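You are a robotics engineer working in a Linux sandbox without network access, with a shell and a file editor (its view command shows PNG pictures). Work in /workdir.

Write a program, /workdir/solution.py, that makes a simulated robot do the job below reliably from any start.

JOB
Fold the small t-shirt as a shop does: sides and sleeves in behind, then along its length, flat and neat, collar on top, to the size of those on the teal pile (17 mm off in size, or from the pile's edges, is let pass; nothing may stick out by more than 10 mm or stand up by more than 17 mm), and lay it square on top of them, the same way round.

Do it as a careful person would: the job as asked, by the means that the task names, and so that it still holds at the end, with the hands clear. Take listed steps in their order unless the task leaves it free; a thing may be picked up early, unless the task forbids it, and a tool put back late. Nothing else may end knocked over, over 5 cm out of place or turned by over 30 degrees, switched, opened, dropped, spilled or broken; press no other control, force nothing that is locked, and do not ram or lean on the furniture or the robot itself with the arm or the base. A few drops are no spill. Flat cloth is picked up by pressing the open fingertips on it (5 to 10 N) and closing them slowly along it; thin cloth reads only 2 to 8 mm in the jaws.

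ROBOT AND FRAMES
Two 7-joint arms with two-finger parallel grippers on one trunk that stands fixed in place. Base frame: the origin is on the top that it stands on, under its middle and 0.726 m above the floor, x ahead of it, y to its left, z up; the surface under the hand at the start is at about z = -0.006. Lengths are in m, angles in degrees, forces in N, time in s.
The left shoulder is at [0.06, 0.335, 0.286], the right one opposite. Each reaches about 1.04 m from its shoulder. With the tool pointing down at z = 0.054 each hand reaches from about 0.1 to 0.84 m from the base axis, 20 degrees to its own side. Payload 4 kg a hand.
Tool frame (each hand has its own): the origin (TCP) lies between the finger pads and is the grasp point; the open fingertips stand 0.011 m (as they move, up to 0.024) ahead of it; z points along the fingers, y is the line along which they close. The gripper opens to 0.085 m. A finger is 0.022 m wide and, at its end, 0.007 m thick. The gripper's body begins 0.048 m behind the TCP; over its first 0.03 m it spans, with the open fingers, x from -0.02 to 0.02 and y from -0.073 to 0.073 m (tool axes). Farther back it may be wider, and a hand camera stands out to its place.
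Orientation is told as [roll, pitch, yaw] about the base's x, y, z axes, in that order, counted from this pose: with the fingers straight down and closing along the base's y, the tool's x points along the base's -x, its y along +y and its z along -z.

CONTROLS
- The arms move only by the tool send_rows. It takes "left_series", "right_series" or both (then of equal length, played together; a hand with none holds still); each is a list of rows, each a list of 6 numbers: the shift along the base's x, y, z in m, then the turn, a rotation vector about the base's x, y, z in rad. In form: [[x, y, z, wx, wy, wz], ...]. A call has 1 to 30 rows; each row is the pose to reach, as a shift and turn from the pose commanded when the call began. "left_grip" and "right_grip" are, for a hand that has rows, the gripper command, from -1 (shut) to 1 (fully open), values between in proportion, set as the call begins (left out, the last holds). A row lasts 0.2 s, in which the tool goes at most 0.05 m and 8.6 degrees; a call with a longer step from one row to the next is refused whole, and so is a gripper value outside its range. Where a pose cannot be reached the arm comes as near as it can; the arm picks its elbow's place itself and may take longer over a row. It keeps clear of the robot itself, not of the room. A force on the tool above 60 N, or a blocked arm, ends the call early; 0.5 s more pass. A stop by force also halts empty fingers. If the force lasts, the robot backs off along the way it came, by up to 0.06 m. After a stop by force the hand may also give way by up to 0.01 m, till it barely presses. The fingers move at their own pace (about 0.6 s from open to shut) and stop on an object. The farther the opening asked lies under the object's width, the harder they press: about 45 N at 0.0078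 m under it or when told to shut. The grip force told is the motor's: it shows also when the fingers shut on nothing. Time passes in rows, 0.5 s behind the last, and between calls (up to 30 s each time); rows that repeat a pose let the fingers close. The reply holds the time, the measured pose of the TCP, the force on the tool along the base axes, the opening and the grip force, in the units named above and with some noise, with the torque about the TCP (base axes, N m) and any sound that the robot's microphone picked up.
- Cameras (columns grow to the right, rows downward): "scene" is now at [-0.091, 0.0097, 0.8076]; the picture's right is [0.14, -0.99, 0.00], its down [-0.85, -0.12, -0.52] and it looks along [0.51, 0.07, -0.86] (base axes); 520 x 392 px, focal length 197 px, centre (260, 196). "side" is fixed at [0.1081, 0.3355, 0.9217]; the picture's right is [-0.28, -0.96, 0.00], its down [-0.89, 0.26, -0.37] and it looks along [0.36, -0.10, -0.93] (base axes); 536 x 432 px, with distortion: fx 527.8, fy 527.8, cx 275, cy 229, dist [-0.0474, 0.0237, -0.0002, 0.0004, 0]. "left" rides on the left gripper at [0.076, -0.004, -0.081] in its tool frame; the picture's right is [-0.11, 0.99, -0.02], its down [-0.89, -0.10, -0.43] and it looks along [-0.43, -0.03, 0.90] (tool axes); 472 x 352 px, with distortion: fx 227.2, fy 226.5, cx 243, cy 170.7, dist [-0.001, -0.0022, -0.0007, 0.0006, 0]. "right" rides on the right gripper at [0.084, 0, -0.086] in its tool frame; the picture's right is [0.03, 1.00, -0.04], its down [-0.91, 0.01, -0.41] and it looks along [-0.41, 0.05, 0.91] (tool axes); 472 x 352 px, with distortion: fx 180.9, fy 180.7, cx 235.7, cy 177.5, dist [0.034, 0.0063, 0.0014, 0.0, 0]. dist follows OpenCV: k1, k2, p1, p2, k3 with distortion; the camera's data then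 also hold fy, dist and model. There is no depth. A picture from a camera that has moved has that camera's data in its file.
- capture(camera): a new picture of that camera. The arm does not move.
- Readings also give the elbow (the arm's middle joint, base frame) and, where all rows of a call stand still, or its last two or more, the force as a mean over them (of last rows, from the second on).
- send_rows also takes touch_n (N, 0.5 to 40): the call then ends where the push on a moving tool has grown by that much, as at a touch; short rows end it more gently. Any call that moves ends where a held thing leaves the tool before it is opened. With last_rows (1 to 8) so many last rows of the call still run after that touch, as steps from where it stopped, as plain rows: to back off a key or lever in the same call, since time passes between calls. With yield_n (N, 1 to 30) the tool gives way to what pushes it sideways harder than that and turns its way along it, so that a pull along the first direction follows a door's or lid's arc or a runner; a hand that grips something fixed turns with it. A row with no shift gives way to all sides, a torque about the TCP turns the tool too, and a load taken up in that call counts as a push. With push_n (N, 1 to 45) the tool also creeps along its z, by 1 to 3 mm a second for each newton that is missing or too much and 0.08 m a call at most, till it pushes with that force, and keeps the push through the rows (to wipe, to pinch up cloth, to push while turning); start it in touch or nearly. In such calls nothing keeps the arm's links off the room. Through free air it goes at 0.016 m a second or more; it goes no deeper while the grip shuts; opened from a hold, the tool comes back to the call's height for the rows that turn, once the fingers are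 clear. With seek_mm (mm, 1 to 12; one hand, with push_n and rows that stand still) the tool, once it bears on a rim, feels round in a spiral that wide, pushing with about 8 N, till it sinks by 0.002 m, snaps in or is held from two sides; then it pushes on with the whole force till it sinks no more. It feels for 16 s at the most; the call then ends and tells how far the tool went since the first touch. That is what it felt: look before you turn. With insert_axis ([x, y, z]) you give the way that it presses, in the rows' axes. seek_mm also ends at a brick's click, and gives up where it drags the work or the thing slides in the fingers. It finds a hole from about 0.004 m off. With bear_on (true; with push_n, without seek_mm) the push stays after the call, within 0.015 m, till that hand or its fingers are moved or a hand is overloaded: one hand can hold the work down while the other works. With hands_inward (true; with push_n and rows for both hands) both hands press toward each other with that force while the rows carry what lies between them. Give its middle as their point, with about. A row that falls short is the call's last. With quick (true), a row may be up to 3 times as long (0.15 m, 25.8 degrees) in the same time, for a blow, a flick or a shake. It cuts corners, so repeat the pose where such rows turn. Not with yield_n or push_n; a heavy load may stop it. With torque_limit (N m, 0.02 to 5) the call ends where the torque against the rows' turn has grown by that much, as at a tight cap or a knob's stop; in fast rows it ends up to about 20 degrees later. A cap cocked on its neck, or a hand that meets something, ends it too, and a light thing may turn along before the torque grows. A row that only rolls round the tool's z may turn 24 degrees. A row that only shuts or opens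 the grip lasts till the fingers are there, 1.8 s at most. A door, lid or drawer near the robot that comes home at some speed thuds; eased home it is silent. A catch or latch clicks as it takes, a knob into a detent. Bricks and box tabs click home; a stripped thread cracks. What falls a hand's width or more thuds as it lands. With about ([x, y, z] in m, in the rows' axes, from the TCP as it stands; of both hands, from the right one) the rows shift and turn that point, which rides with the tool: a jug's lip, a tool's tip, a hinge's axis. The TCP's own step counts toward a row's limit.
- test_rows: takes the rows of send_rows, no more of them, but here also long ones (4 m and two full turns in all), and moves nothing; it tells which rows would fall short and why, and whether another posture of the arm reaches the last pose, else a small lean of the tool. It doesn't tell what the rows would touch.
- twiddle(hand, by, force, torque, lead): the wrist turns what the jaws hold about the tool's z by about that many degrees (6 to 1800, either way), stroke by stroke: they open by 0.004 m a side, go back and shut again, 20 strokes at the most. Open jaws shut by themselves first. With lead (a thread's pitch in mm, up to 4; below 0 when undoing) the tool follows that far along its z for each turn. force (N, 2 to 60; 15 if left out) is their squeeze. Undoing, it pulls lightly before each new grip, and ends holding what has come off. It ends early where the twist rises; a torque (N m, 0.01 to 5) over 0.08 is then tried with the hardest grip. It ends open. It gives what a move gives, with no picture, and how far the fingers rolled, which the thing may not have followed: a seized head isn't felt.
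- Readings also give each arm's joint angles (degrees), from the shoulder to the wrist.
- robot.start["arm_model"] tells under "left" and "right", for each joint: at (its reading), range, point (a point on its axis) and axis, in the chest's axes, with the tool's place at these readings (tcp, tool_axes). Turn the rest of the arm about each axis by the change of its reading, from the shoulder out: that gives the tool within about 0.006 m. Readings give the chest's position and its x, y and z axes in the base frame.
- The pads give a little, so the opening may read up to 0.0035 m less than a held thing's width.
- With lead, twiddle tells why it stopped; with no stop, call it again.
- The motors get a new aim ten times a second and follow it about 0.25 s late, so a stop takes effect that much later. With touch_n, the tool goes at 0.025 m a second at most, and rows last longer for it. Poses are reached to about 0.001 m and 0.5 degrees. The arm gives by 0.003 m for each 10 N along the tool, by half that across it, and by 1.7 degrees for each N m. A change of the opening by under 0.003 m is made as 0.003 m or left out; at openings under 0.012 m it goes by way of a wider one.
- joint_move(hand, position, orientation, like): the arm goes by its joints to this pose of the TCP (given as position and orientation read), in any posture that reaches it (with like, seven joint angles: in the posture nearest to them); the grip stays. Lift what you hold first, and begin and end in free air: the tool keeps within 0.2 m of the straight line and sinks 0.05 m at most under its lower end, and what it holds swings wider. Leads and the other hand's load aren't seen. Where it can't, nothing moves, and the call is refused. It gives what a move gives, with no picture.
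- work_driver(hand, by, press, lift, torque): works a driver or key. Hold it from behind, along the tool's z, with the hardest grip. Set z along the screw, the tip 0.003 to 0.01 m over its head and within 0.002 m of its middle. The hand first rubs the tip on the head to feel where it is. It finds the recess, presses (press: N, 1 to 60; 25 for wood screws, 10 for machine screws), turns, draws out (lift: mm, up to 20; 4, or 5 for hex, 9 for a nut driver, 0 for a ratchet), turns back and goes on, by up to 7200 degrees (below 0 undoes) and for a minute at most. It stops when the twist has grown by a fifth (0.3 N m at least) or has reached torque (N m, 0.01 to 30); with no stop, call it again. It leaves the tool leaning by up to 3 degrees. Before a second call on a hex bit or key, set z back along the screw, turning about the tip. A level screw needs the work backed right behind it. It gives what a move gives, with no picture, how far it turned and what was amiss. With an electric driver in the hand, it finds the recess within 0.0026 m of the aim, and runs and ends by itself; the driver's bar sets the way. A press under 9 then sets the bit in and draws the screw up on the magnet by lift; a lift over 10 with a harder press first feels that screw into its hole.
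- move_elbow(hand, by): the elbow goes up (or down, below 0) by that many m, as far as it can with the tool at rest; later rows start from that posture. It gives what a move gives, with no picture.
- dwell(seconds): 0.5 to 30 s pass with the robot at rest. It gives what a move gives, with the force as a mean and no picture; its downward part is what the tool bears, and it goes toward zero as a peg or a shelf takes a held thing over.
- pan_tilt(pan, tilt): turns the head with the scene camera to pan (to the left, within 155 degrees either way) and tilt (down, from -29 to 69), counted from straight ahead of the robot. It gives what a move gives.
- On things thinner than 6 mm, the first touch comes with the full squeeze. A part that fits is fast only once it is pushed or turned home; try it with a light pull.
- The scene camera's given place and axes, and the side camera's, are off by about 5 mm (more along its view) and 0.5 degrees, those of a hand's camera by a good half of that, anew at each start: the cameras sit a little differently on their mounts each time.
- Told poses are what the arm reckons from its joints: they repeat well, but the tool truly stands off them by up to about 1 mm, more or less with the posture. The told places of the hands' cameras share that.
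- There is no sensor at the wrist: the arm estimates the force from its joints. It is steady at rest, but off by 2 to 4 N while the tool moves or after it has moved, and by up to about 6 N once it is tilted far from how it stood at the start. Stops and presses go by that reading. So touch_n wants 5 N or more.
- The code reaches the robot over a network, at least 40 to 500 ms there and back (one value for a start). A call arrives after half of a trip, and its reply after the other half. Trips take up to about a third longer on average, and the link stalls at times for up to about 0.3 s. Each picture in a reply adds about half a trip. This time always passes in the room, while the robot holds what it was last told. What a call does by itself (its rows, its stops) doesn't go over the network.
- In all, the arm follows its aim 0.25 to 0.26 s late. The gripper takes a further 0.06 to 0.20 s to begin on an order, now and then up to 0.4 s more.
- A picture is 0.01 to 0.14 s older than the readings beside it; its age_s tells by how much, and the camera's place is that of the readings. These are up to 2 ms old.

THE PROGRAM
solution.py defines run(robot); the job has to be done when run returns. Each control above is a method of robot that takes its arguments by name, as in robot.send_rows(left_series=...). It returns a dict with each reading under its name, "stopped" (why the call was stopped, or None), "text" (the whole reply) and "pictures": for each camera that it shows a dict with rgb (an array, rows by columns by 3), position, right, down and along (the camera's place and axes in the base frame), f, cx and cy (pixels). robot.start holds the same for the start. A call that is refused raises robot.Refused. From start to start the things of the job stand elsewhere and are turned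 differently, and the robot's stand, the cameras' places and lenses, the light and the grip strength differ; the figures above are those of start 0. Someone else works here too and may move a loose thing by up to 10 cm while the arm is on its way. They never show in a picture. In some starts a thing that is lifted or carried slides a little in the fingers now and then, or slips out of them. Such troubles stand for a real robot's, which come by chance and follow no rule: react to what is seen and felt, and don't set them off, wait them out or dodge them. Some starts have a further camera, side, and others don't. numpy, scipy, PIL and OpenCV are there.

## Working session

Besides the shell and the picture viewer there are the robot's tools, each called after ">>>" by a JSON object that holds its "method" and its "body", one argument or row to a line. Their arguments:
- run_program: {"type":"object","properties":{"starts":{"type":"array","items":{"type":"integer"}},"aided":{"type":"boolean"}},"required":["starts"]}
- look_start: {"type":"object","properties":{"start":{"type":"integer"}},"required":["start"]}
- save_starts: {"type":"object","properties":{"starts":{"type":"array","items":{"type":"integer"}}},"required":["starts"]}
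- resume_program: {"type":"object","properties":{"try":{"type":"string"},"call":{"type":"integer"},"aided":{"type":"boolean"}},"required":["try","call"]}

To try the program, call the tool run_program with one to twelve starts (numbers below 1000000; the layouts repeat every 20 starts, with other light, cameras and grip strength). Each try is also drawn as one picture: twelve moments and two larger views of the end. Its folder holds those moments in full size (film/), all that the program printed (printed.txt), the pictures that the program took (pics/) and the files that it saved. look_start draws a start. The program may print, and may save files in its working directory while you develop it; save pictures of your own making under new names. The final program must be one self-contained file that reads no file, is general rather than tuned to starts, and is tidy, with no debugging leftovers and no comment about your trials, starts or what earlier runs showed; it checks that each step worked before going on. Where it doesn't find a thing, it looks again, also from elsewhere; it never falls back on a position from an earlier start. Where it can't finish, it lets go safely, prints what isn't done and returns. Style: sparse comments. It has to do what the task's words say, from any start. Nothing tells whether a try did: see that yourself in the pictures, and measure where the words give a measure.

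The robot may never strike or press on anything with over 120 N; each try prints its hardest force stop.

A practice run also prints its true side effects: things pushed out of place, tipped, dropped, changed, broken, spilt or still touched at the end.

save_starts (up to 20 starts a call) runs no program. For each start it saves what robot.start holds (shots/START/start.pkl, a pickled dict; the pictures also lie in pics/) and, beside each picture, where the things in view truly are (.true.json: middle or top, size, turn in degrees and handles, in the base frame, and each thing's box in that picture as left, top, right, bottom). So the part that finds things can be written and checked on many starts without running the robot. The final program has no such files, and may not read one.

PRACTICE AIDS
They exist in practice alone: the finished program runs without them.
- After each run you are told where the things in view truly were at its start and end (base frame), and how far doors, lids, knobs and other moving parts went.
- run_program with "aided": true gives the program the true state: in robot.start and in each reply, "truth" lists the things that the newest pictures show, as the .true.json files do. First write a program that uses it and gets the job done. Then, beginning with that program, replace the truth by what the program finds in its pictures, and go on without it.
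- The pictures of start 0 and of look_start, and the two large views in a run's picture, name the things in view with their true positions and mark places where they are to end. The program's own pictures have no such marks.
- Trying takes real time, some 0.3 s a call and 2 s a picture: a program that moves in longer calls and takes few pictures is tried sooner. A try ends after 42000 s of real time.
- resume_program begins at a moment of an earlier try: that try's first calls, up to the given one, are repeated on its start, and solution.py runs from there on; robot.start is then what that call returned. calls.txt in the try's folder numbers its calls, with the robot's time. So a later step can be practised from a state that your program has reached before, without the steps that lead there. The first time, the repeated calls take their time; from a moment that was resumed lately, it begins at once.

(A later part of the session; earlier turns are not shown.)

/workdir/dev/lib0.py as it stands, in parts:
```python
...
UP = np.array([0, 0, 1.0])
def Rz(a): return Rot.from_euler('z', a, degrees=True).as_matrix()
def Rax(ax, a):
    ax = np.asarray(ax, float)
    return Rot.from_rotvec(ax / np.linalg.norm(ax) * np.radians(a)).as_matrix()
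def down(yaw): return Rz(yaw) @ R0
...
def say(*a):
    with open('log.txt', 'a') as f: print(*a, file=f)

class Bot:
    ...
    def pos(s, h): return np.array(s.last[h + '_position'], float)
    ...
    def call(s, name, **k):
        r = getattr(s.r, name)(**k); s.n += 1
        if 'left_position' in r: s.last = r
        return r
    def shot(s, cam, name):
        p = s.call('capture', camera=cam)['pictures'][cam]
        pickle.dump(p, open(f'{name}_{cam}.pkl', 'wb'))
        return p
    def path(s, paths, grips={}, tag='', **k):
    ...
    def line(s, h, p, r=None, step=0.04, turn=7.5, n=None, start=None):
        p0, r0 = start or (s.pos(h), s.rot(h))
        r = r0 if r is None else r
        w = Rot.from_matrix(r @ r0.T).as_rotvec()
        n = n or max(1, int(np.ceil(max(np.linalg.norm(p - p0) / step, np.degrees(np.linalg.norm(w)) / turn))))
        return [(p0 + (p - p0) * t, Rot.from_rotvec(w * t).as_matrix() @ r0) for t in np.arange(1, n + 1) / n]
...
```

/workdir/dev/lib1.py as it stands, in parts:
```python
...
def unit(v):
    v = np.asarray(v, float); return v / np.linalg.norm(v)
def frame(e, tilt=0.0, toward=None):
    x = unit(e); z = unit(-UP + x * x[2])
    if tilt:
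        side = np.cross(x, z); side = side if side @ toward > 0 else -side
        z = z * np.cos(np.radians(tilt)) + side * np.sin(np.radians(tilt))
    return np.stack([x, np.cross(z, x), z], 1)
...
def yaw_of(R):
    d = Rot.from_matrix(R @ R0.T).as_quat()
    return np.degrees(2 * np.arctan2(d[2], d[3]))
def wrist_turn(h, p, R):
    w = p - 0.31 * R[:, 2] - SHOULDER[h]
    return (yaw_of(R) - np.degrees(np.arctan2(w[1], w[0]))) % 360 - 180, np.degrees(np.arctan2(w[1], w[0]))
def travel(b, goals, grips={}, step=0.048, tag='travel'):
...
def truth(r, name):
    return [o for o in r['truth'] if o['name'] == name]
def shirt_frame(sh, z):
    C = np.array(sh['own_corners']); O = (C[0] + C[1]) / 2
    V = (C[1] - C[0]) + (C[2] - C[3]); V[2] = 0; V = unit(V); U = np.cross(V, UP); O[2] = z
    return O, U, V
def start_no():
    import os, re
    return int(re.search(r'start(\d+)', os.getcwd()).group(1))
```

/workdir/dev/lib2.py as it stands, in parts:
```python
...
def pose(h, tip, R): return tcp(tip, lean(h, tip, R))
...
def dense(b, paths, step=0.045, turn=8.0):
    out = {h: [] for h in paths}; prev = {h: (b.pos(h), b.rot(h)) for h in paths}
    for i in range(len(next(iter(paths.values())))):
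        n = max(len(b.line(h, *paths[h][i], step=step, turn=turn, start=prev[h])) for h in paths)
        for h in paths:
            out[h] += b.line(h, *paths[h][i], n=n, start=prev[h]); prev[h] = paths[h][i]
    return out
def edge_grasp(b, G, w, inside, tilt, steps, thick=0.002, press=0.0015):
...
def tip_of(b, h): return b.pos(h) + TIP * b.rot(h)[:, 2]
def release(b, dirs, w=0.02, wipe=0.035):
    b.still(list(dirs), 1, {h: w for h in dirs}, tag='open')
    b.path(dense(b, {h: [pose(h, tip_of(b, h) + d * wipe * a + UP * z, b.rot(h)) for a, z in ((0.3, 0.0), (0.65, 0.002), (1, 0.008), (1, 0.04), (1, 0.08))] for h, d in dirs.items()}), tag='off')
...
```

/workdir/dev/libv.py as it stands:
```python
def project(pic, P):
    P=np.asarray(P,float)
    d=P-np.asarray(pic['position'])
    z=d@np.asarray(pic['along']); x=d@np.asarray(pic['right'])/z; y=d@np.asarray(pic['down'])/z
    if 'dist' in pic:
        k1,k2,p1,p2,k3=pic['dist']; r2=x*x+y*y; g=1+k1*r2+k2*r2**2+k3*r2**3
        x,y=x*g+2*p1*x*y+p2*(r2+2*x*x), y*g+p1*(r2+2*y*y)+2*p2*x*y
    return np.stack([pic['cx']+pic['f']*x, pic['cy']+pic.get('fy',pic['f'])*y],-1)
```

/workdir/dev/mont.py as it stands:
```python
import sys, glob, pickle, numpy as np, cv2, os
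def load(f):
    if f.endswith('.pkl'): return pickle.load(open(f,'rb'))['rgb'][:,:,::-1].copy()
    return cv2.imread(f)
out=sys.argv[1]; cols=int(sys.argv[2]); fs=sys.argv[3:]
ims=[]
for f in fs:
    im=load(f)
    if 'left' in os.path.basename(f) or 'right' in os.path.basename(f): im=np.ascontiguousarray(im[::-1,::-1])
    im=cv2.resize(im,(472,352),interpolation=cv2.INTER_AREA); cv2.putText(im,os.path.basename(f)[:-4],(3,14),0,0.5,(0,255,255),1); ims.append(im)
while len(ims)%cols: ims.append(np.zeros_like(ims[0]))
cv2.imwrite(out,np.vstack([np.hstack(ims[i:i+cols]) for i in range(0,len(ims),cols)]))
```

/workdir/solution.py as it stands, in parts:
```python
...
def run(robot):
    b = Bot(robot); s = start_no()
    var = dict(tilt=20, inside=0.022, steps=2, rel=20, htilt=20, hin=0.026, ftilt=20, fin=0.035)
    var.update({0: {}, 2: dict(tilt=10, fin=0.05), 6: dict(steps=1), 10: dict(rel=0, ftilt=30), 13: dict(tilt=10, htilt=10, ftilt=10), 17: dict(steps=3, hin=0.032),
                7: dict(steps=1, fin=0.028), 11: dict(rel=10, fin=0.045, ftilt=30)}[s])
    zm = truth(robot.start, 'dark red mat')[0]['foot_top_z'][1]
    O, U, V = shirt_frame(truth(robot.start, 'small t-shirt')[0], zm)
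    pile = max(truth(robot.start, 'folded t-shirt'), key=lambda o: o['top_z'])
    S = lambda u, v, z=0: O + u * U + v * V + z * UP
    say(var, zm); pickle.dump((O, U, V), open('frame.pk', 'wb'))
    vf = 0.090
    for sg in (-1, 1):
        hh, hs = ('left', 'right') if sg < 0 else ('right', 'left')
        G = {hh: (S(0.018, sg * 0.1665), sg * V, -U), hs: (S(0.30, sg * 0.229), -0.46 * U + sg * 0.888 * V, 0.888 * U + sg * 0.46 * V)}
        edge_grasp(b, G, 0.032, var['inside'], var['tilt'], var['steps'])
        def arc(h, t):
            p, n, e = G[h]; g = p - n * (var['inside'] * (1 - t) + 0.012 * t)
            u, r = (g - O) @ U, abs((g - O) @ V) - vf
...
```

View /workdir/a.png

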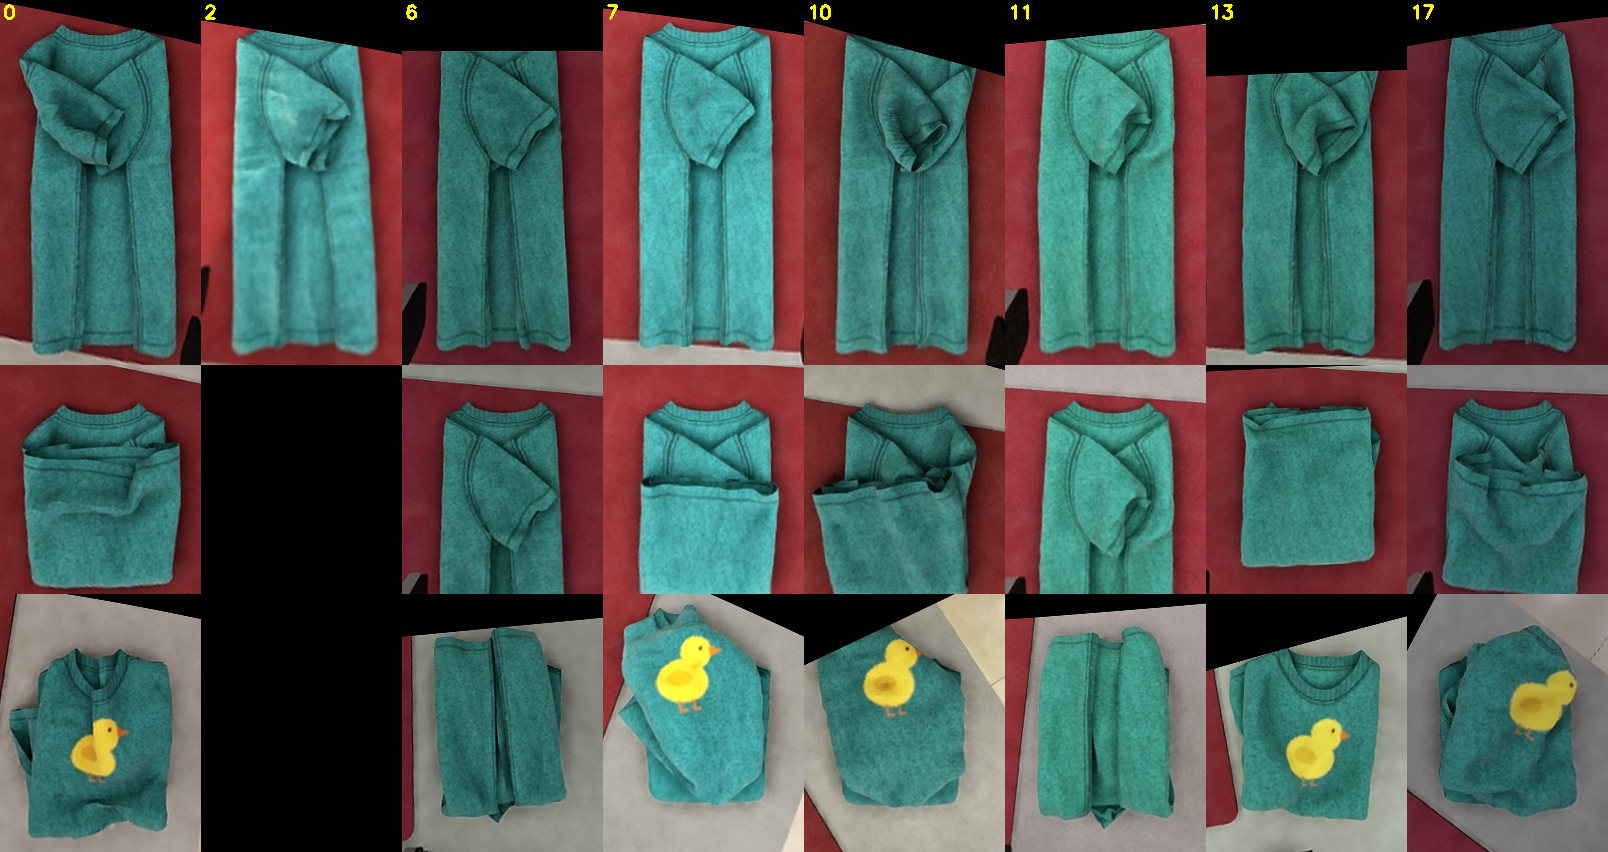

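```bash
cd /workdir/runs; for s in 0 7 11 13; do echo == $s; awk '/^a1/{f=1;next} /^b2/{f=0} f' 005_start$s/log.txt | head -n -4 | sed -E 's/, /,/g; s/\.([0-9]{3})[0-9]/.\1/g; s/F=\[[^,]*,[^,]*,/Fz=[/' | cut -c1-140 | awk '/close/{c[++n]=$0;next} n{print c[n-1];print c[n];n=0} {print}'; done; cd 005_start13; python3 ../../dev/mont.py /workdir/a.png 3 b0_right.pkl b1_right.pkl b1_scene.pkl c0_right.pkl c1_left.pkl c1_right.pkl c2_left.pkl c3_left.pkl c5_left.pkl
```

```text
== 0
[23] t=64.7 travel l p=[0.190,0.103,0.079] o=[20.9,0.8,-71.6] Fz=[1.8] w=0.035 g=0.1 q=[40,42,-62,137,67,62,97] 
[23] t=64.7 travel r p=[0.228,-0.022,0.079] o=[-19.2,-3.5,106.0] Fz=[0.4] w=0.035 g=0.0 q=[96,26,28,138,19,5,-165] 
[24] t=66.7 down l p=[0.190,0.103,0.028] o=[21.0,0.8,-71.7] Fz=[2.5] w=0.035 g=0.1 q=[46,51,-54,139,79,60,85] 
[24] t=66.7 down r p=[0.227,-0.022,0.027] o=[-19.2,-3.5,105.6] Fz=[-1.2] w=0.035 g=0.1 q=[93,36,26,140,4,-7,-153] 
[26] t=69.4 close l p=[0.205,0.106,0.024] o=[21.4,0.6,-71.8] Fz=[4.8] w=0.003 g=13.5 q=[45,51,-53,140,82,60,86] 
[26] t=69.4 close r p=[0.243,-0.017,0.024] o=[-19.3,-3.7,105.4] Fz=[5.7] w=0.003 g=17.4 q=[89,37,24,138,5,-7,-152] 
[28] t=73.5 arc l p=[0.459,0.183,0.162] o=[-7.2,-4.4,-74.1] Fz=[-1.3] w=0.003 g=13.0 q=[-24,78,-107,98,68,100,175] 
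[28] t=73.5 arc r p=[0.495,0.054,0.161] o=[7.1,-4.3,106.5] Fz=[-1.6] w=0.003 g=16.2 q=[36,48,-4,62,-3,76,-111] 
[31] t=75.2 arc l p=[0.487,0.191,0.153] o=[-9.2,-4.8,-73.4] Fz=[1.3] w=0.003 g=13.5 q=[-19,91,-122,92,79,117,175] 
[31] t=75.2 arc r p=[0.552,0.070,0.142] o=[11.4,-4.8,106.2] Fz=[-2.0] w=0.003 g=15.9 q=[34,62,-4,35,-4,92,-109] 
[32] t=76.5 open l p=[0.487,0.192,0.153] o=[-9.1,-4.8,-73.4] Fz=[1.6] w=0.026 g=0.0 q=[-19,91,-122,92,79,117,175] 
[32] t=76.5 open r p=[0.552,0.070,0.141] o=[11.4,-4.7,106.3] Fz=[-2.3] w=0.026 g=0.0 q=[34,62,-4,36,-4,92,-109] 
== 7
[21] t=51.6 travel l p=[0.205,0.042,0.078] o=[19.7,-4.6,-79.3] Fz=[2.3] w=0.036 g=0.0 q=[64,28,-24,134,64,35,115] 
[21] t=51.6 travel r p=[0.229,-0.085,0.076] o=[-15.4,4.3,96.9] Fz=[0.5] w=0.036 g=0.1 q=[97,26,33,138,6,16,-155] 
[22] t=53.4 down l p=[0.204,0.042,0.026] o=[20.3,-4.6,-80.0] Fz=[0.8] w=0.036 g=0.1 q=[69,38,-18,136,83,32,94] 
[22] t=53.4 down r p=[0.228,-0.085,0.024] o=[-15.4,4.9,97.4] Fz=[0.5] w=0.036 g=0.1 q=[92,36,27,140,3,4,-154] 
[23] t=54.4 close l p=[0.214,0.042,0.024] o=[20.3,-4.6,-79.9] Fz=[2.6] w=0.002 g=37.0 q=[68,38,-17,136,85,31,94] stopped in row 1 (right han
[23] t=54.4 close r p=[0.238,-0.082,0.025] o=[-15.4,4.7,97.3] Fz=[5.0] w=0.003 g=36.7 q=[90,36,27,139,3,4,-153] stopped in row 1 (right hand
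[25] t=58.1 arc l p=[0.480,0.092,0.161] o=[-7.0,-4.6,-79.9] Fz=[2.1] w=0.002 g=36.8 q=[-7,86,-117,87,80,112,175] 
[25] t=58.1 arc r p=[0.503,-0.041,0.16] o=[6.7,-4.5,100.1] Fz=[0.6] w=0.003 g=37.0 q=[27,41,-5,76,-4,68,-108] 
[28] t=59.1 arc l p=[0.485,0.092,0.159] o=[-7.4,-4.6,-79.9] Fz=[-0.4] w=0.002 g=36.9 q=[-5,90,-122,86,84,118,175] 
[28] t=59.1 arc r p=[0.533,-0.034,0.151] o=[9.6,-4.8,100.3] Fz=[0.1] w=0.003 g=36.8 q=[26,47,-5,65,-4,76,-107] 
[29] t=60.3 open l p=[0.485,0.092,0.158] o=[-7.4,-4.6,-79.9] Fz=[-0.3] w=0.026 g=0.1 q=[-5,90,-122,86,84,118,175] 
[29] t=60.3 open r p=[0.533,-0.034,0.151] o=[9.5,-4.7,100.4] Fz=[-0.8] w=0.026 g=0.2 q=[26,47,-5,65,-4,76,-107] 
== 11
[23] t=59.5 travel l p=[0.241,0.150,0.077] o=[11.2,12.3,-88.3] Fz=[-1.0] w=0.036 g=0.0 q=[75,24,16,137,21,27,-170] 
[23] t=59.5 travel r p=[0.231,0.023,0.08] o=[-20.4,-4.4,86.9] Fz=[-1.1] w=0.036 g=0.1 q=[118,39,55,126,-36,22,-134] 
[24] t=63.5 down l p=[0.241,0.150,0.055] o=[11.8,11.8,-88.1] Fz=[-0.1] w=0.036 g=0.1 q=[107,42,63,140,-46,28,-99] 
[24] t=63.5 down r p=[0.231,0.024,0.052] o=[-19.9,-4.2,87.0] Fz=[0.7] w=0.036 g=0.1 q=[113,42,48,127,-40,18,-131] 
[26] t=67.1 close l p=[0.257,0.149,0.053] o=[11.8,11.7,-88.6] Fz=[-0.3] w=0.0 g=35.0 q=[101,39,56,138,-39,24,-104] 
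[26] t=67.1 close r p=[0.246,0.023,0.047] o=[-19.8,-4.6,87.1] Fz=[0.3] w=0.0 g=35.4 q=[108,41,45,127,-40,15,-129] 
[28] t=71.0 arc l p=[0.519,0.143,0.163] o=[-7.3,-4.4,-92.8] Fz=[-0.8] w=0.0 g=34.9 q=[44,42,45,84,-34,75,-79] 
[28] t=71.0 arc r p=[0.512,0.009,0.164] o=[7.3,-4.4,87.4] Fz=[0.7] w=0.0 g=35.1 q=[51,48,39,69,-35,78,-104] 
[31] t=74.5 arc l p=[0.656,0.136,0.040] o=[-16.1,-6.3,-92.4] Fz=[0.1] w=0.0 g=35.0 q=[23,74,38,34,-43,95,-88] 
[31] t=74.5 arc r p=[0.647,0.000,0.041] o=[12.6,-11.3,84.4] Fz=[0.1] w=0.0 g=35.2 q=[30,72,33,35,-47,87,-104] 
[32] t=76.0 open l p=[0.656,0.136,0.040] o=[-15.6,-6.2,-92.4] Fz=[0.0] w=0.026 g=0.1 q=[23,73,38,36,-43,94,-88] 
[32] t=76.0 open r p=[0.647,0.0,0.040] o=[12.6,-11.2,84.4] Fz=[0.0] w=0.026 g=0.0 q=[30,72,33,36,-46,86,-104] 
== 13
[22] t=52.5 travel l p=[0.223,0.070,0.081] o=[9.1,-2.9,-87.9] Fz=[-0.1] w=0.036 g=0.0 q=[74,21,11,137,11,16,-166] 
[22] t=52.5 travel r p=[0.226,-0.062,0.081] o=[-9.9,-4.0,91.5] Fz=[-1.9] w=0.036 g=0.1 q=[87,23,29,138,-17,14,-134] 
[23] t=54.5 down l p=[0.223,0.071,0.031] o=[9.5,-3.0,-88.5] Fz=[0.2] w=0.036 g=0.6 q=[76,31,15,140,-2,3,-154] 
[23] t=54.5 down r p=[0.226,-0.061,0.031] o=[-9.7,-4.0,91.7] Fz=[-1.3] w=0.036 g=0.0 q=[76,32,14,140,-22,2,-130] 
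[25] t=57.5 close l p=[0.239,0.071,0.030] o=[9.6,-3.1,-88.6] Fz=[2.4] w=0.003 g=9.3 q=[72,32,14,139,-1,3,-152] 
[25] t=57.5 close r p=[0.243,-0.060,0.031] o=[-9.9,-4.4,91.6] Fz=[2.5] w=0.006 g=16.0 q=[72,32,13,138,-22,2,-128] 
[27] t=61.5 arc l p=[0.501,0.080,0.169] o=[-11.3,-4.6,-88.2] Fz=[-1.0] w=0.003 g=8.9 q=[25,39,1,77,-10,72,-111] 
[27] t=61.5 arc r p=[0.504,-0.055,0.167] o=[11.3,-4.4,91.6] Fz=[0.7] w=0.004 g=29.8 q=[36,42,18,74,-20,76,-103] 
[30] t=64.9 arc l p=[0.637,0.083,0.046] o=[-17.8,-6.8,-87.7] Fz=[-1.3] w=0.003 g=8.4 q=[18,71,2,34,-13,90,-106] 
[30] t=64.9 arc r p=[0.640,-0.052,0.047] o=[14.9,-7.9,90.6] Fz=[1.2] w=0.004 g=29.5 q=[23,71,15,34,-25,89,-102] 
[31] t=66.1 open l p=[0.637,0.083,0.046] o=[-17.8,-6.8,-87.7] Fz=[-1.3] w=0.025 g=0.1 q=[18,71,2,34,-13,90,-106] 
[31] t=66.1 open r p=[0.640,-0.052,0.047] o=[14.9,-8.2,90.4] Fz=[0.5] w=0.025 g=0.1 q=[23,71,14,35,-26,88,-102] 
```

View /workdir/a.png

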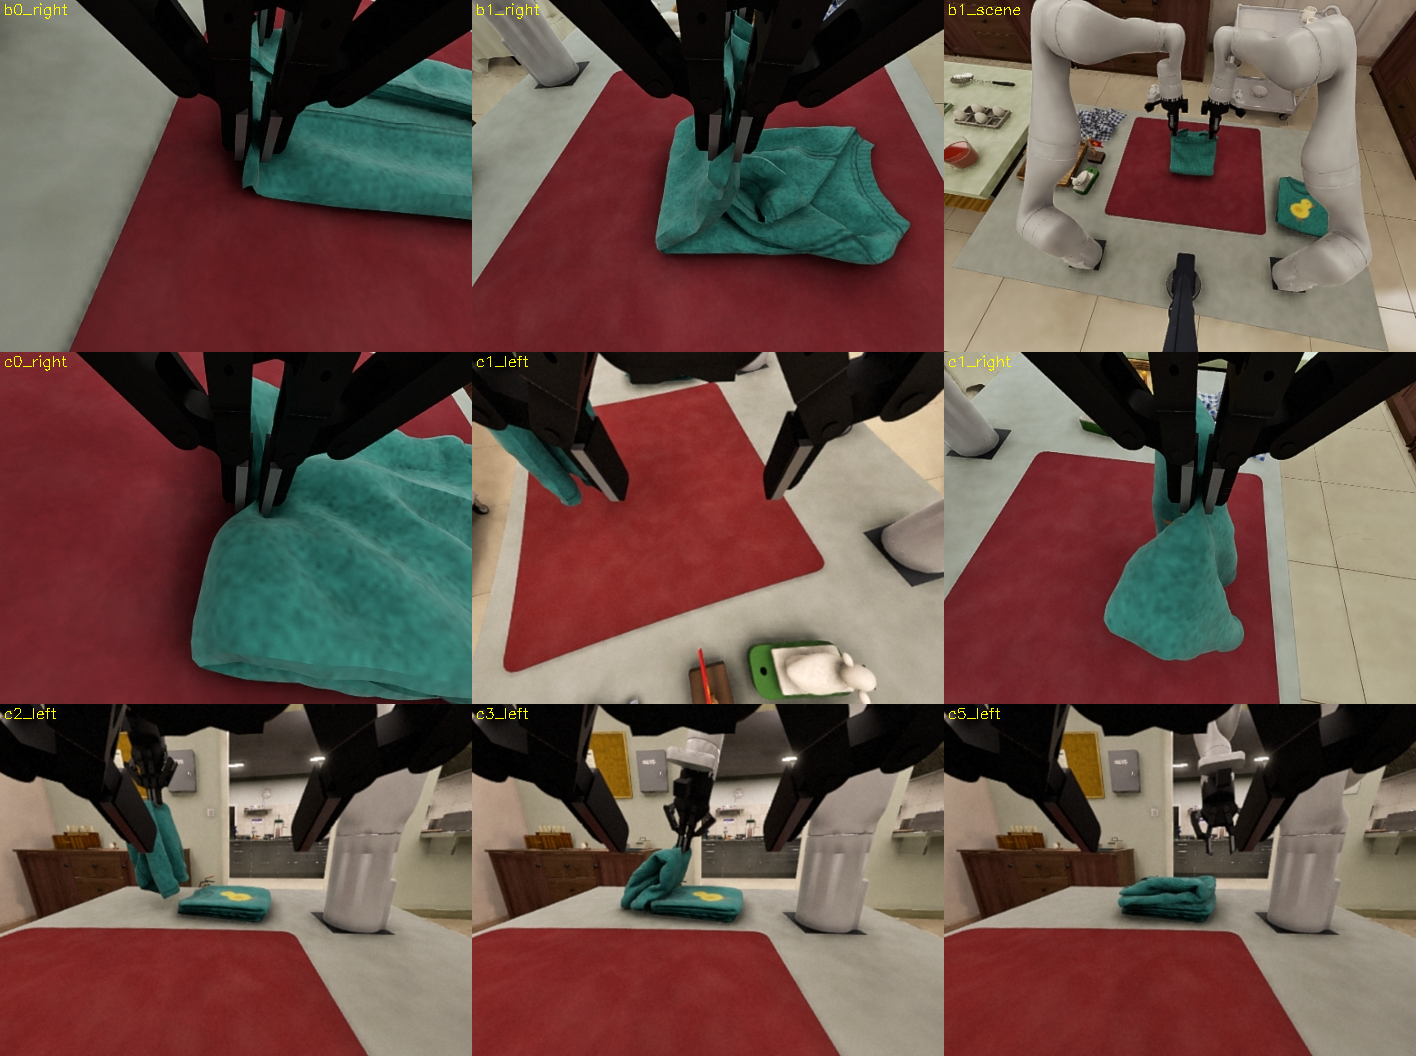

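```bash
cd /workdir && python3 -c "
import pickle,json,numpy as np
R0=np.diag([-1.,1,-1])
for s in range(20):
    d=pickle.load(open(f'shots/{s}/start.pkl','rb')); p=d['pictures']['right']
    T={o['name']:o for o in json.load(open(f'shots/{s}/pics/000_scene.true.json'))['things']}
    m=T['dark red mat']; a=np.radians(m['yaw']+90); X=np.array([np.cos(a),np.sin(a),0]); Y=np.array([-X[1],X[0],0])
    sh=T['small t-shirt']; C=np.array(sh['own_corners']+[sh['neck']])-m['centre']
    print(s,np.round(R0@(p['position']-d['right_position']),3),np.round(R0@p['along'],2),p['f'],p['rgb'].shape[:2],'hem',np.round(C[:2]@X+.26,3),'slv',np.round(.3-abs(C[2:4]@Y),3),'neck',round(.26-C[4]@X,3))
"; cd runs; for s in 0 2 6 7 10 11 13 17; do echo -n "$s: "; awk '/^a1/{exit} /arc/' 005_start$s/log.txt | sed -E 's/.*arc (.).* w=([^ ]*) g=([^ ]*).*/\1 \2 \3/' | tr '\n' '|'; echo; done
```

```text
0 [ 0.084  0.002 -0.086] [-0.41  0.05  0.91] 180.9 (352, 472) hem [ 0.056 -0.008] slv [0.05  0.056] neck 0.07
1 [ 0.082 -0.003 -0.086] [-0.37  0.05  0.93] 172.0 (352, 472) hem [0.068 0.039] slv [0.032 0.065] neck 0.033
2 [ 0.08  -0.002 -0.083] [-0.4   0.07  0.91] 203.1 (352, 472) hem [0.071 0.034] slv [0.006 0.093] neck 0.036
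3 [ 0.083  0.001 -0.08 ] [-0.48 -0.03  0.87] 228.4 (352, 472) hem [0.122 0.101] slv [0.06  0.036] neck -0.024
4 [ 0.077  0.007 -0.081] [-0.48 -0.03  0.88] 188.2 (352, 472) hem [0.076 0.008] slv [0.039 0.067] neck 0.053
5 [ 0.08   0.001 -0.085] [-0.46  0.06  0.89] 209.2 (352, 472) hem [0.054 0.011] slv [0.009 0.091] neck 0.057
6 [ 0.084 -0.004 -0.082] [-0.43  0.03  0.9 ] 211.2 (352, 472) hem [0.066 0.037] slv [0.059 0.039] neck 0.036
7 [ 0.083  0.006 -0.081] [-0.36 -0.05  0.93] 192.1 (352, 472) hem [0.028 0.003] slv [0.012 0.085] neck 0.071
8 [ 0.076  0.004 -0.085] [-0.46  0.    0.89] 195.5 (352, 472) hem [0.072 0.033] slv [0.053 0.046] neck 0.036
9 [ 0.078 -0.003 -0.08 ] [-0.42  0.    0.91] 223.6 (352, 472) hem [0.06  0.055] slv [0.055 0.04 ] neck 0.028
10 [ 0.08   0.001 -0.081] [-0.44  0.05  0.9 ] 214.2 (352, 472) hem [0.122 0.069] slv [0.061 0.041] neck -0.004
11 [ 0.081  0.003 -0.084] [-0.4   0.07  0.92] 204.7 (352, 472) hem [0.081 0.052] slv [0.055 0.043] neck 0.021
12 [ 0.078  0.006 -0.081] [-0.4  -0.04  0.92] 214.0 (352, 472) hem [0.077 0.05 ] slv [0.041 0.057] neck 0.024
13 [ 0.081  0.006 -0.08 ] [-0.49  0.01  0.87] 215.9 (352, 472) hem [0.033 0.013] slv [0.043 0.054] neck 0.063
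14 [ 0.075 -0.002 -0.08 ] [-0.5   0.06  0.87] 184.1 (352, 472) hem [0.049 0.007] slv [0.068 0.03 ] neck 0.061
15 [ 0.082 -0.003 -0.081] [-0.4  -0.01  0.92] 177.8 (352, 472) hem [0.035 0.006] slv [0.041 0.055] neck 0.067
16 [ 0.076  0.002 -0.084] [-0.49 -0.02  0.87] 221.1 (352, 472) hem [0.09  0.064] slv [0.076 0.021] neck 0.01
17 [ 0.082  0.002 -0.086] [-0.43  0.02  0.9 ] 176.2 (352, 472) hem [0.069 0.056] slv [0.051 0.044] neck 0.023
18 [ 0.079  0.001 -0.084] [-0.38  0.03  0.93] 206.9 (352, 472) hem [0.111 0.075] slv [0.064 0.036] neck -0.006
19 [ 0.077 -0.003 -0.08 ] [-0.4   0.01  0.92] 227.7 (352, 472) hem [0.06  0.025] slv [0.069 0.03 ] neck 0.046
0: l 0.0019 45.2|r 0.0016 44.8|r 0.0024 14.8|l 0.0016 44.9|
2: l 0.0015 25.9|r 0.002 9.7|r 0.0024 15.6|l 0.0015 25.1|
6: l 0.0017 34.7|r 0.0027 34.8|r 0.0021 34.4|l 0.0023 34.8|
7: l 0.002 37.1|r 0.0016 37.0|r 0.0024 37.2|l 0.0024 36.7|
10: l 0.0027 19.2|r 0.0019 29.4|r 0.0024 20.9|l 0.0016 29.7|
11: l 0.0024 23.9|r 0.0015 43.7|r 0.0024 21.2|l 0.0015 43.7|
13: l 0.0019 30.0|r 0.0016 28.4|r 0.0019 14.0|l 0.0019 16.9|
17: l 0.002 28.2|r 0.0016 29.3|r 0.002 29.0|l 0.0036 10.7|
```

```bash
cd /workdir/dev && python3 - <<'E'
s=open('lib1.py').read()
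s=s.replace("    return (yaw_of(R) - np.degrees(np.arctan2(w[1], w[0]))) % 360 - 180,","    k = 30 if h == 'left' else -30\n    return (yaw_of(R) - np.degrees(np.arctan2(w[1], w[0])) - k) % 360 - 180 + k,")
open('lib1.py','w').write(s)
s=open('lib0.py').read()
s=s.replace("        if 'left_position' in r: s.last = r\n","        if 'left_position' in r: s.last = r\n        odd = [l for l in r['text'].split('\\n') if not l.startswith(('left_', 'right_', 'chest', 'head', 'clock', 'left joints', 'right joints', 'pictures'))]\n        if odd and name != 'capture': say('NOTE', s.n, odd)\n")
open('lib0.py','w').write(s)
E
cat > lib3.py <<'E'
def teal(rgb):
    c = cv2.GaussianBlur(rgb.astype(np.float32), (0, 0), 0.8)
    return (np.minimum(c[..., 1], c[..., 2] * 1.2) - c[..., 0]) / (c[..., 1] + c[..., 0] + 20) > 0.17
def extents(pic, O, U, V, z, c):
    us = np.arange(-0.1, 0.55, 0.001); vs = np.arange(-0.2, 0.2, 0.001); A, B = np.meshgrid(us, vs, indexing='ij')
    uv = project(pic, O + A[..., None] * U + B[..., None] * V + z * UP).astype(np.float32)
    m = cv2.remap(teal(pic['rgb']).astype(np.uint8), uv[..., 0], uv[..., 1], cv2.INTER_NEAREST)
    n, lab = cv2.connectedComponents(m); m = lab == lab[int((c[0] + 0.1) * 1000), int((c[1] + 0.2) * 1000)]
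    return A[m], B[m]
def survey(b, name, c, U, z=0.2):
    travel(b, {'right': pose('right', np.r_[c[:2], z], frame(U)), 'left': pose('left', np.array([0.42, max(c[1] + 0.28, 0.2), 0.2]), down(-130))}, {'left': 0.085, 'right': 0.085})
    p = b.shot('right', name); say(name, truth(b.last, 'small t-shirt')); return p
E
cat > e4.py <<'E'
def run(robot):
    b = Bot(robot); s = start_no()
    var = dict(tilt=12, inside=0.022, steps=3, rel=15, htilt=10, hin=0.026, hyaw=20, ftilt=12, fin=0.035, slv='tip', hold='fold', traj=1)
    var.update({0: dict(hold='fold'), 7: dict(hold='fold', hyaw=35, fin=0.05), 13: dict(hold='fold', traj=2, hyaw=10), 2: dict(hold='right', hyaw=35), 11: dict(hold='right', fin=0.048),
                6: dict(hold='left', hyaw=35), 17: dict(hold='left', slv='mid', fin=0.048), 10: dict(hold='left'), 8: dict(hold='collar', slv='mid', hyaw=10), 12: dict(hold='collar', fin=0.048)}[s])
    zm = truth(robot.start, 'dark red mat')[0]['foot_top_z'][1]
    O, U, V = shirt_frame(truth(robot.start, 'small t-shirt')[0], zm)
    pile = max(truth(robot.start, 'folded t-shirt'), key=lambda o: o['top_z'])
    C = np.array(pile['corners']); hi = C[np.argsort(-C[:, 2])[:2]].mean(0); lo = C[np.argsort(C[:, 2])[:2]].mean(0)
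    A = unit((hi - lo) * [1, 1, 0]); P0 = np.r_[lo[:2], pile['top_z'] - 0.003]; B = np.cross(UP, A)
    pickle.dump((P0, A, B), open('pile.pk', 'wb'))
    S = lambda u, v, z=0: O + u * U + v * V + z * UP
    say(var, zm); pickle.dump((O, U, V), open('frame.pk', 'wb')); pickle.dump(robot.start, open('start.pk', 'wb'))
    travel(b, {'right': pose('right', P0 + A * 0.11 + [0, 0.04, 0.17], down(90))}); b.shot('right', 'p0')
    travel(b, {'right': pose('right', S(0.25, -0.13, 0.26), down(90)), 'left': pose('left', np.array([0.42, max(O[1] + 0.32, 0.2), 0.24]), down(-40))}); b.shot('right', 'v0')
    survey(b, 'v1', S(0.31, -0.03), U, 0.26)
    travel(b, {'right': pose('right', S(0.25, -0.1, 0.14), down(270))}); b.shot('right', 'v2')
    for sg in (-1, 1):
        hh, hs = ('left', 'right') if sg < 0 else ('right', 'left')
        vf = {hh: 0.087, hs: 0.092}
        G = {hh: (S(0.018, sg * 0.1665), sg * V, -U), hs: (S(0.30, sg * 0.229), -0.46 * U + sg * 0.888 * V, 0.888 * U + sg * 0.46 * V)}
        if var['slv'] == 'tip': G[hs] = (S(0.340, sg * 0.249), sg * V, U)
        edge_grasp(b, G, 0.032, var['inside'], var['tilt'], var['steps'])
        def arc(h, t):
            p, n, e = G[h]; g = p - n * (var['inside'] * (1 - t) + 0.012 * t)
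            u, r = (g - O) @ U, abs((g - O) @ V) - vf[h]
            ph = np.pi * t
            tip = S(u, sg * (vf[h] + r * np.cos(ph) + 0.006 * t), 0.8 * r * np.sin(ph) + (0.012 if h == hh else 0.018) * t)
            ee = Rax(U, sg * 180 * t) @ e; ee[2] *= 0.5
            return pose(h, tip, frame(ee, -var['tilt'] + (var['tilt'] + var['rel']) * t, sg * V))
        b.path(dense(b, {h: [arc(h, t) for t in np.arange(1, 13) / 12] for h in G}), tag='arc')
        release(b, {hh: -sg * V, hs: G[hs][1] - 2 * V * (G[hs][1] @ V)})
    a, v = extents(survey(b, 'a1', S(0.31, -0.02), U, 0.26), O, U, V, 0.005, (0.1, 0))
    vl, vr = v[a < 0.04].max(), v[a < 0.04].min(); say('hem width', vl, vr)
    G = {}
    for h, sg, vv in (('left', 1, vl), ('right', -1, vr)):
        Q = Rz(-sg * var['hyaw']); G[h] = (S(0, vv - sg * 0.022), -Q @ U, unit(sg * Q @ V - 0.05 * UP))
    edge_grasp(b, G, var['hin'] + 0.010, var['hin'], var['htilt'], var['steps'], thick=0.004)
    b.shot('right', 'b0')
    T0 = {h: tip_of(b, h) for h in G}
    def arc(h, t):
        sg = 1 if h == 'left' else -1; ph = np.pi * t
        end = S(0.402, (T0[h] - O) @ V - (vl + vr) / 2, 0.02)
        tip = T0[h] + (end - T0[h]) * (1 - np.cos(ph)) / 2 + UP * 0.135 * np.sin(ph) ** 1.3
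        return pose(h, tip, frame(unit(sg * Rz(-sg * var['hyaw'] * (1 - 1.5 * t)) @ V - 0.05 * UP), -var['htilt'] + (var['htilt'] + 20) * t, -U))
    b.path(dense(b, {h: [arc(h, t) for t in np.arange(1, 21) / 20] for h in G}), tag='arc')
    release(b, {h: U for h in G}, w=0.024, wipe=0.03)
    a, v = extents(survey(b, 'b2', S(0.32, -0.01), U, 0.2), O, U, V, 0.012, (0.33, 0))
    mid = abs(a - 0.33) < 0.03; vl, vr = v[mid].max(), v[mid].min(); vc = (vl + vr) / 2; uf = a[abs(v - vc) < 0.02].min(); un = a[abs(v - vc) < 0.015].max()
    say('bundle', vl, vr, uf, un, a.max())
    L = a.max() - uf; W = vl - vr; um = (uf + un) / 2; a0 = 0.111 - L / 2 - 0.002
    p, n, e, F, m, e2, Lh = {
        'fold': (S(uf, vc), -U, -V, P0 + A * a0, -A, B, L),
        'collar': (S(un, vc), U, -V, P0 + A * (a0 + un - uf), A, B, un - uf),
        'right': (S(um, vr), -V, U, P0 + A * (a0 + um - uf) + B * W / 2, B, A, W),
        'left': (S(um, vl), V, U, P0 + A * (a0 + um - uf) - B * W / 2, -B, A, W)}[var['hold']]
    h = 'right'; F = F - m * 0.014; Lh -= 0.014
    edge_grasp(b, {h: (p, n, e)}, var['fin'] + 0.014, var['fin'], var['ftilt'], 3, thick=0.008)
    b.shot('right', 'c0')
    t0 = tip_of(b, h)
    def poly(P, k):
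        P = np.array(P); d = np.r_[0, np.cumsum(np.linalg.norm(np.diff(P, axis=0), axis=1))]
        return [(t, np.array([np.interp(t * d[-1], d, c) for c in P.T])) for t in np.arange(1, k + 1) / k]
    if var['hold'] == 'left':
        P = [t0, t0 - n * 0.02 + UP * 0.07, t0 - n * 0.07 + UP * (Lh - 0.01), t0 - n * 0.16 + UP * (Lh - 0.02), t0 - n * 0.26 + UP * 0.10]
        b.path(dense(b, {h: [pose(h, q, frame(e, var['ftilt'] - 30 * t, -n)) for t, q in poly(P, 18)]}), tag='lift')
        P = [P[-1], F - m * (W + 0.0) + UP * 0.06, F - m * 0.04 + UP * 0.04, F + UP * 0.018]; tl0 = 18
        es = lambda t: unit(e + (e2 - e) * min(1, 2.5 * t))
    else:
        b.path(dense(b, {h: [pose(h, t0 - n * 0.10 * t ** 1.5 + UP * (Lh + 0.05) * t, frame(e, var['ftilt'] * (1 - t), -n)) for t in np.arange(1, 11) / 10]}), tag='lift')
        T = {1: [(Lh + 0.08, Lh - 0.015), (Lh - 0.01, Lh - 0.035), (0, 0.018)], 2: [(Lh + 0.16, Lh - 0.03), (Lh, 0.08), (0.04, 0.045), (0, 0.018)]}[var['traj']]
        P = [F - m * d + UP * z for d, z in T]; tl0 = 0; es = lambda t: e2
        travel(b, {h: pose(h, P[0] + UP * 0.04, frame(e2))}, step=0.03)
        P = [P[0] + UP * 0.04] + P
    travel(b, {'left': pose('left', np.array([P0[0] + 0.1, min(0.25, max(P0[1] + 0.36, tip_of(b, h)[1] + 0.25)), 0.16]), Rax([1, 0, 0], -45) @ down(-90))})
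    b.shot('left', 'c2')
    rows = [pose(h, q, frame(es(t), tl0 + (30 - tl0) * t, -m)) for t, q in poly(P, 24)]
    b.path(dense(b, {h: rows[:15]}), tag='lay')
    b.shot('left', 'c3')
    g = {h: rows[15:]}
    if var['hold'] == 'right': g['left'] = b.line('left', b.pos('left') + [0, 0.15, 0], n=9)
    b.path(dense(b, g), tag='lay')
    release(b, {h: m}, w=0.035, wipe=0.02)
    travel(b, {h: pose(h, P0 + A * 0.08 + [0, 0, 0.24], frame(A))}, {h: 0.085})
    b.shot('left', 'c5'); b.shot('right', 'd')
    say('end', truth(b.last, 'small t-shirt')); pickle.dump(b.last['truth'], open('end.pk', 'wb'))
E
cat lib0.py lib1.py lib2.py libv.py lib3.py e4.py > ../solution.py; python3 fake.py 0 7 13 2 11 6 17 10 8 12
```

```text
0 118.60000000000002
7 126.2Traceback (most recent call last):
  File "/workdir/dev/fake.py", line 26, in <module>
    f=Fake(n); solution.run(f); print(n,f.st['clock'])
               ~~~~~~~~~~~~^^^
  File "/workdir/solution.py", line 203, in run
    vl, vr = v[a < 0.04].max(), v[a < 0.04].min(); say('hem width', vl, vr)
             ~~~~~~~~~~~~~~~^^
    return umr_maximum(a, axis, None, out, keepdims, initial, where)
ValueError: zero-size array to reduction operation maximum which has no identity
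```

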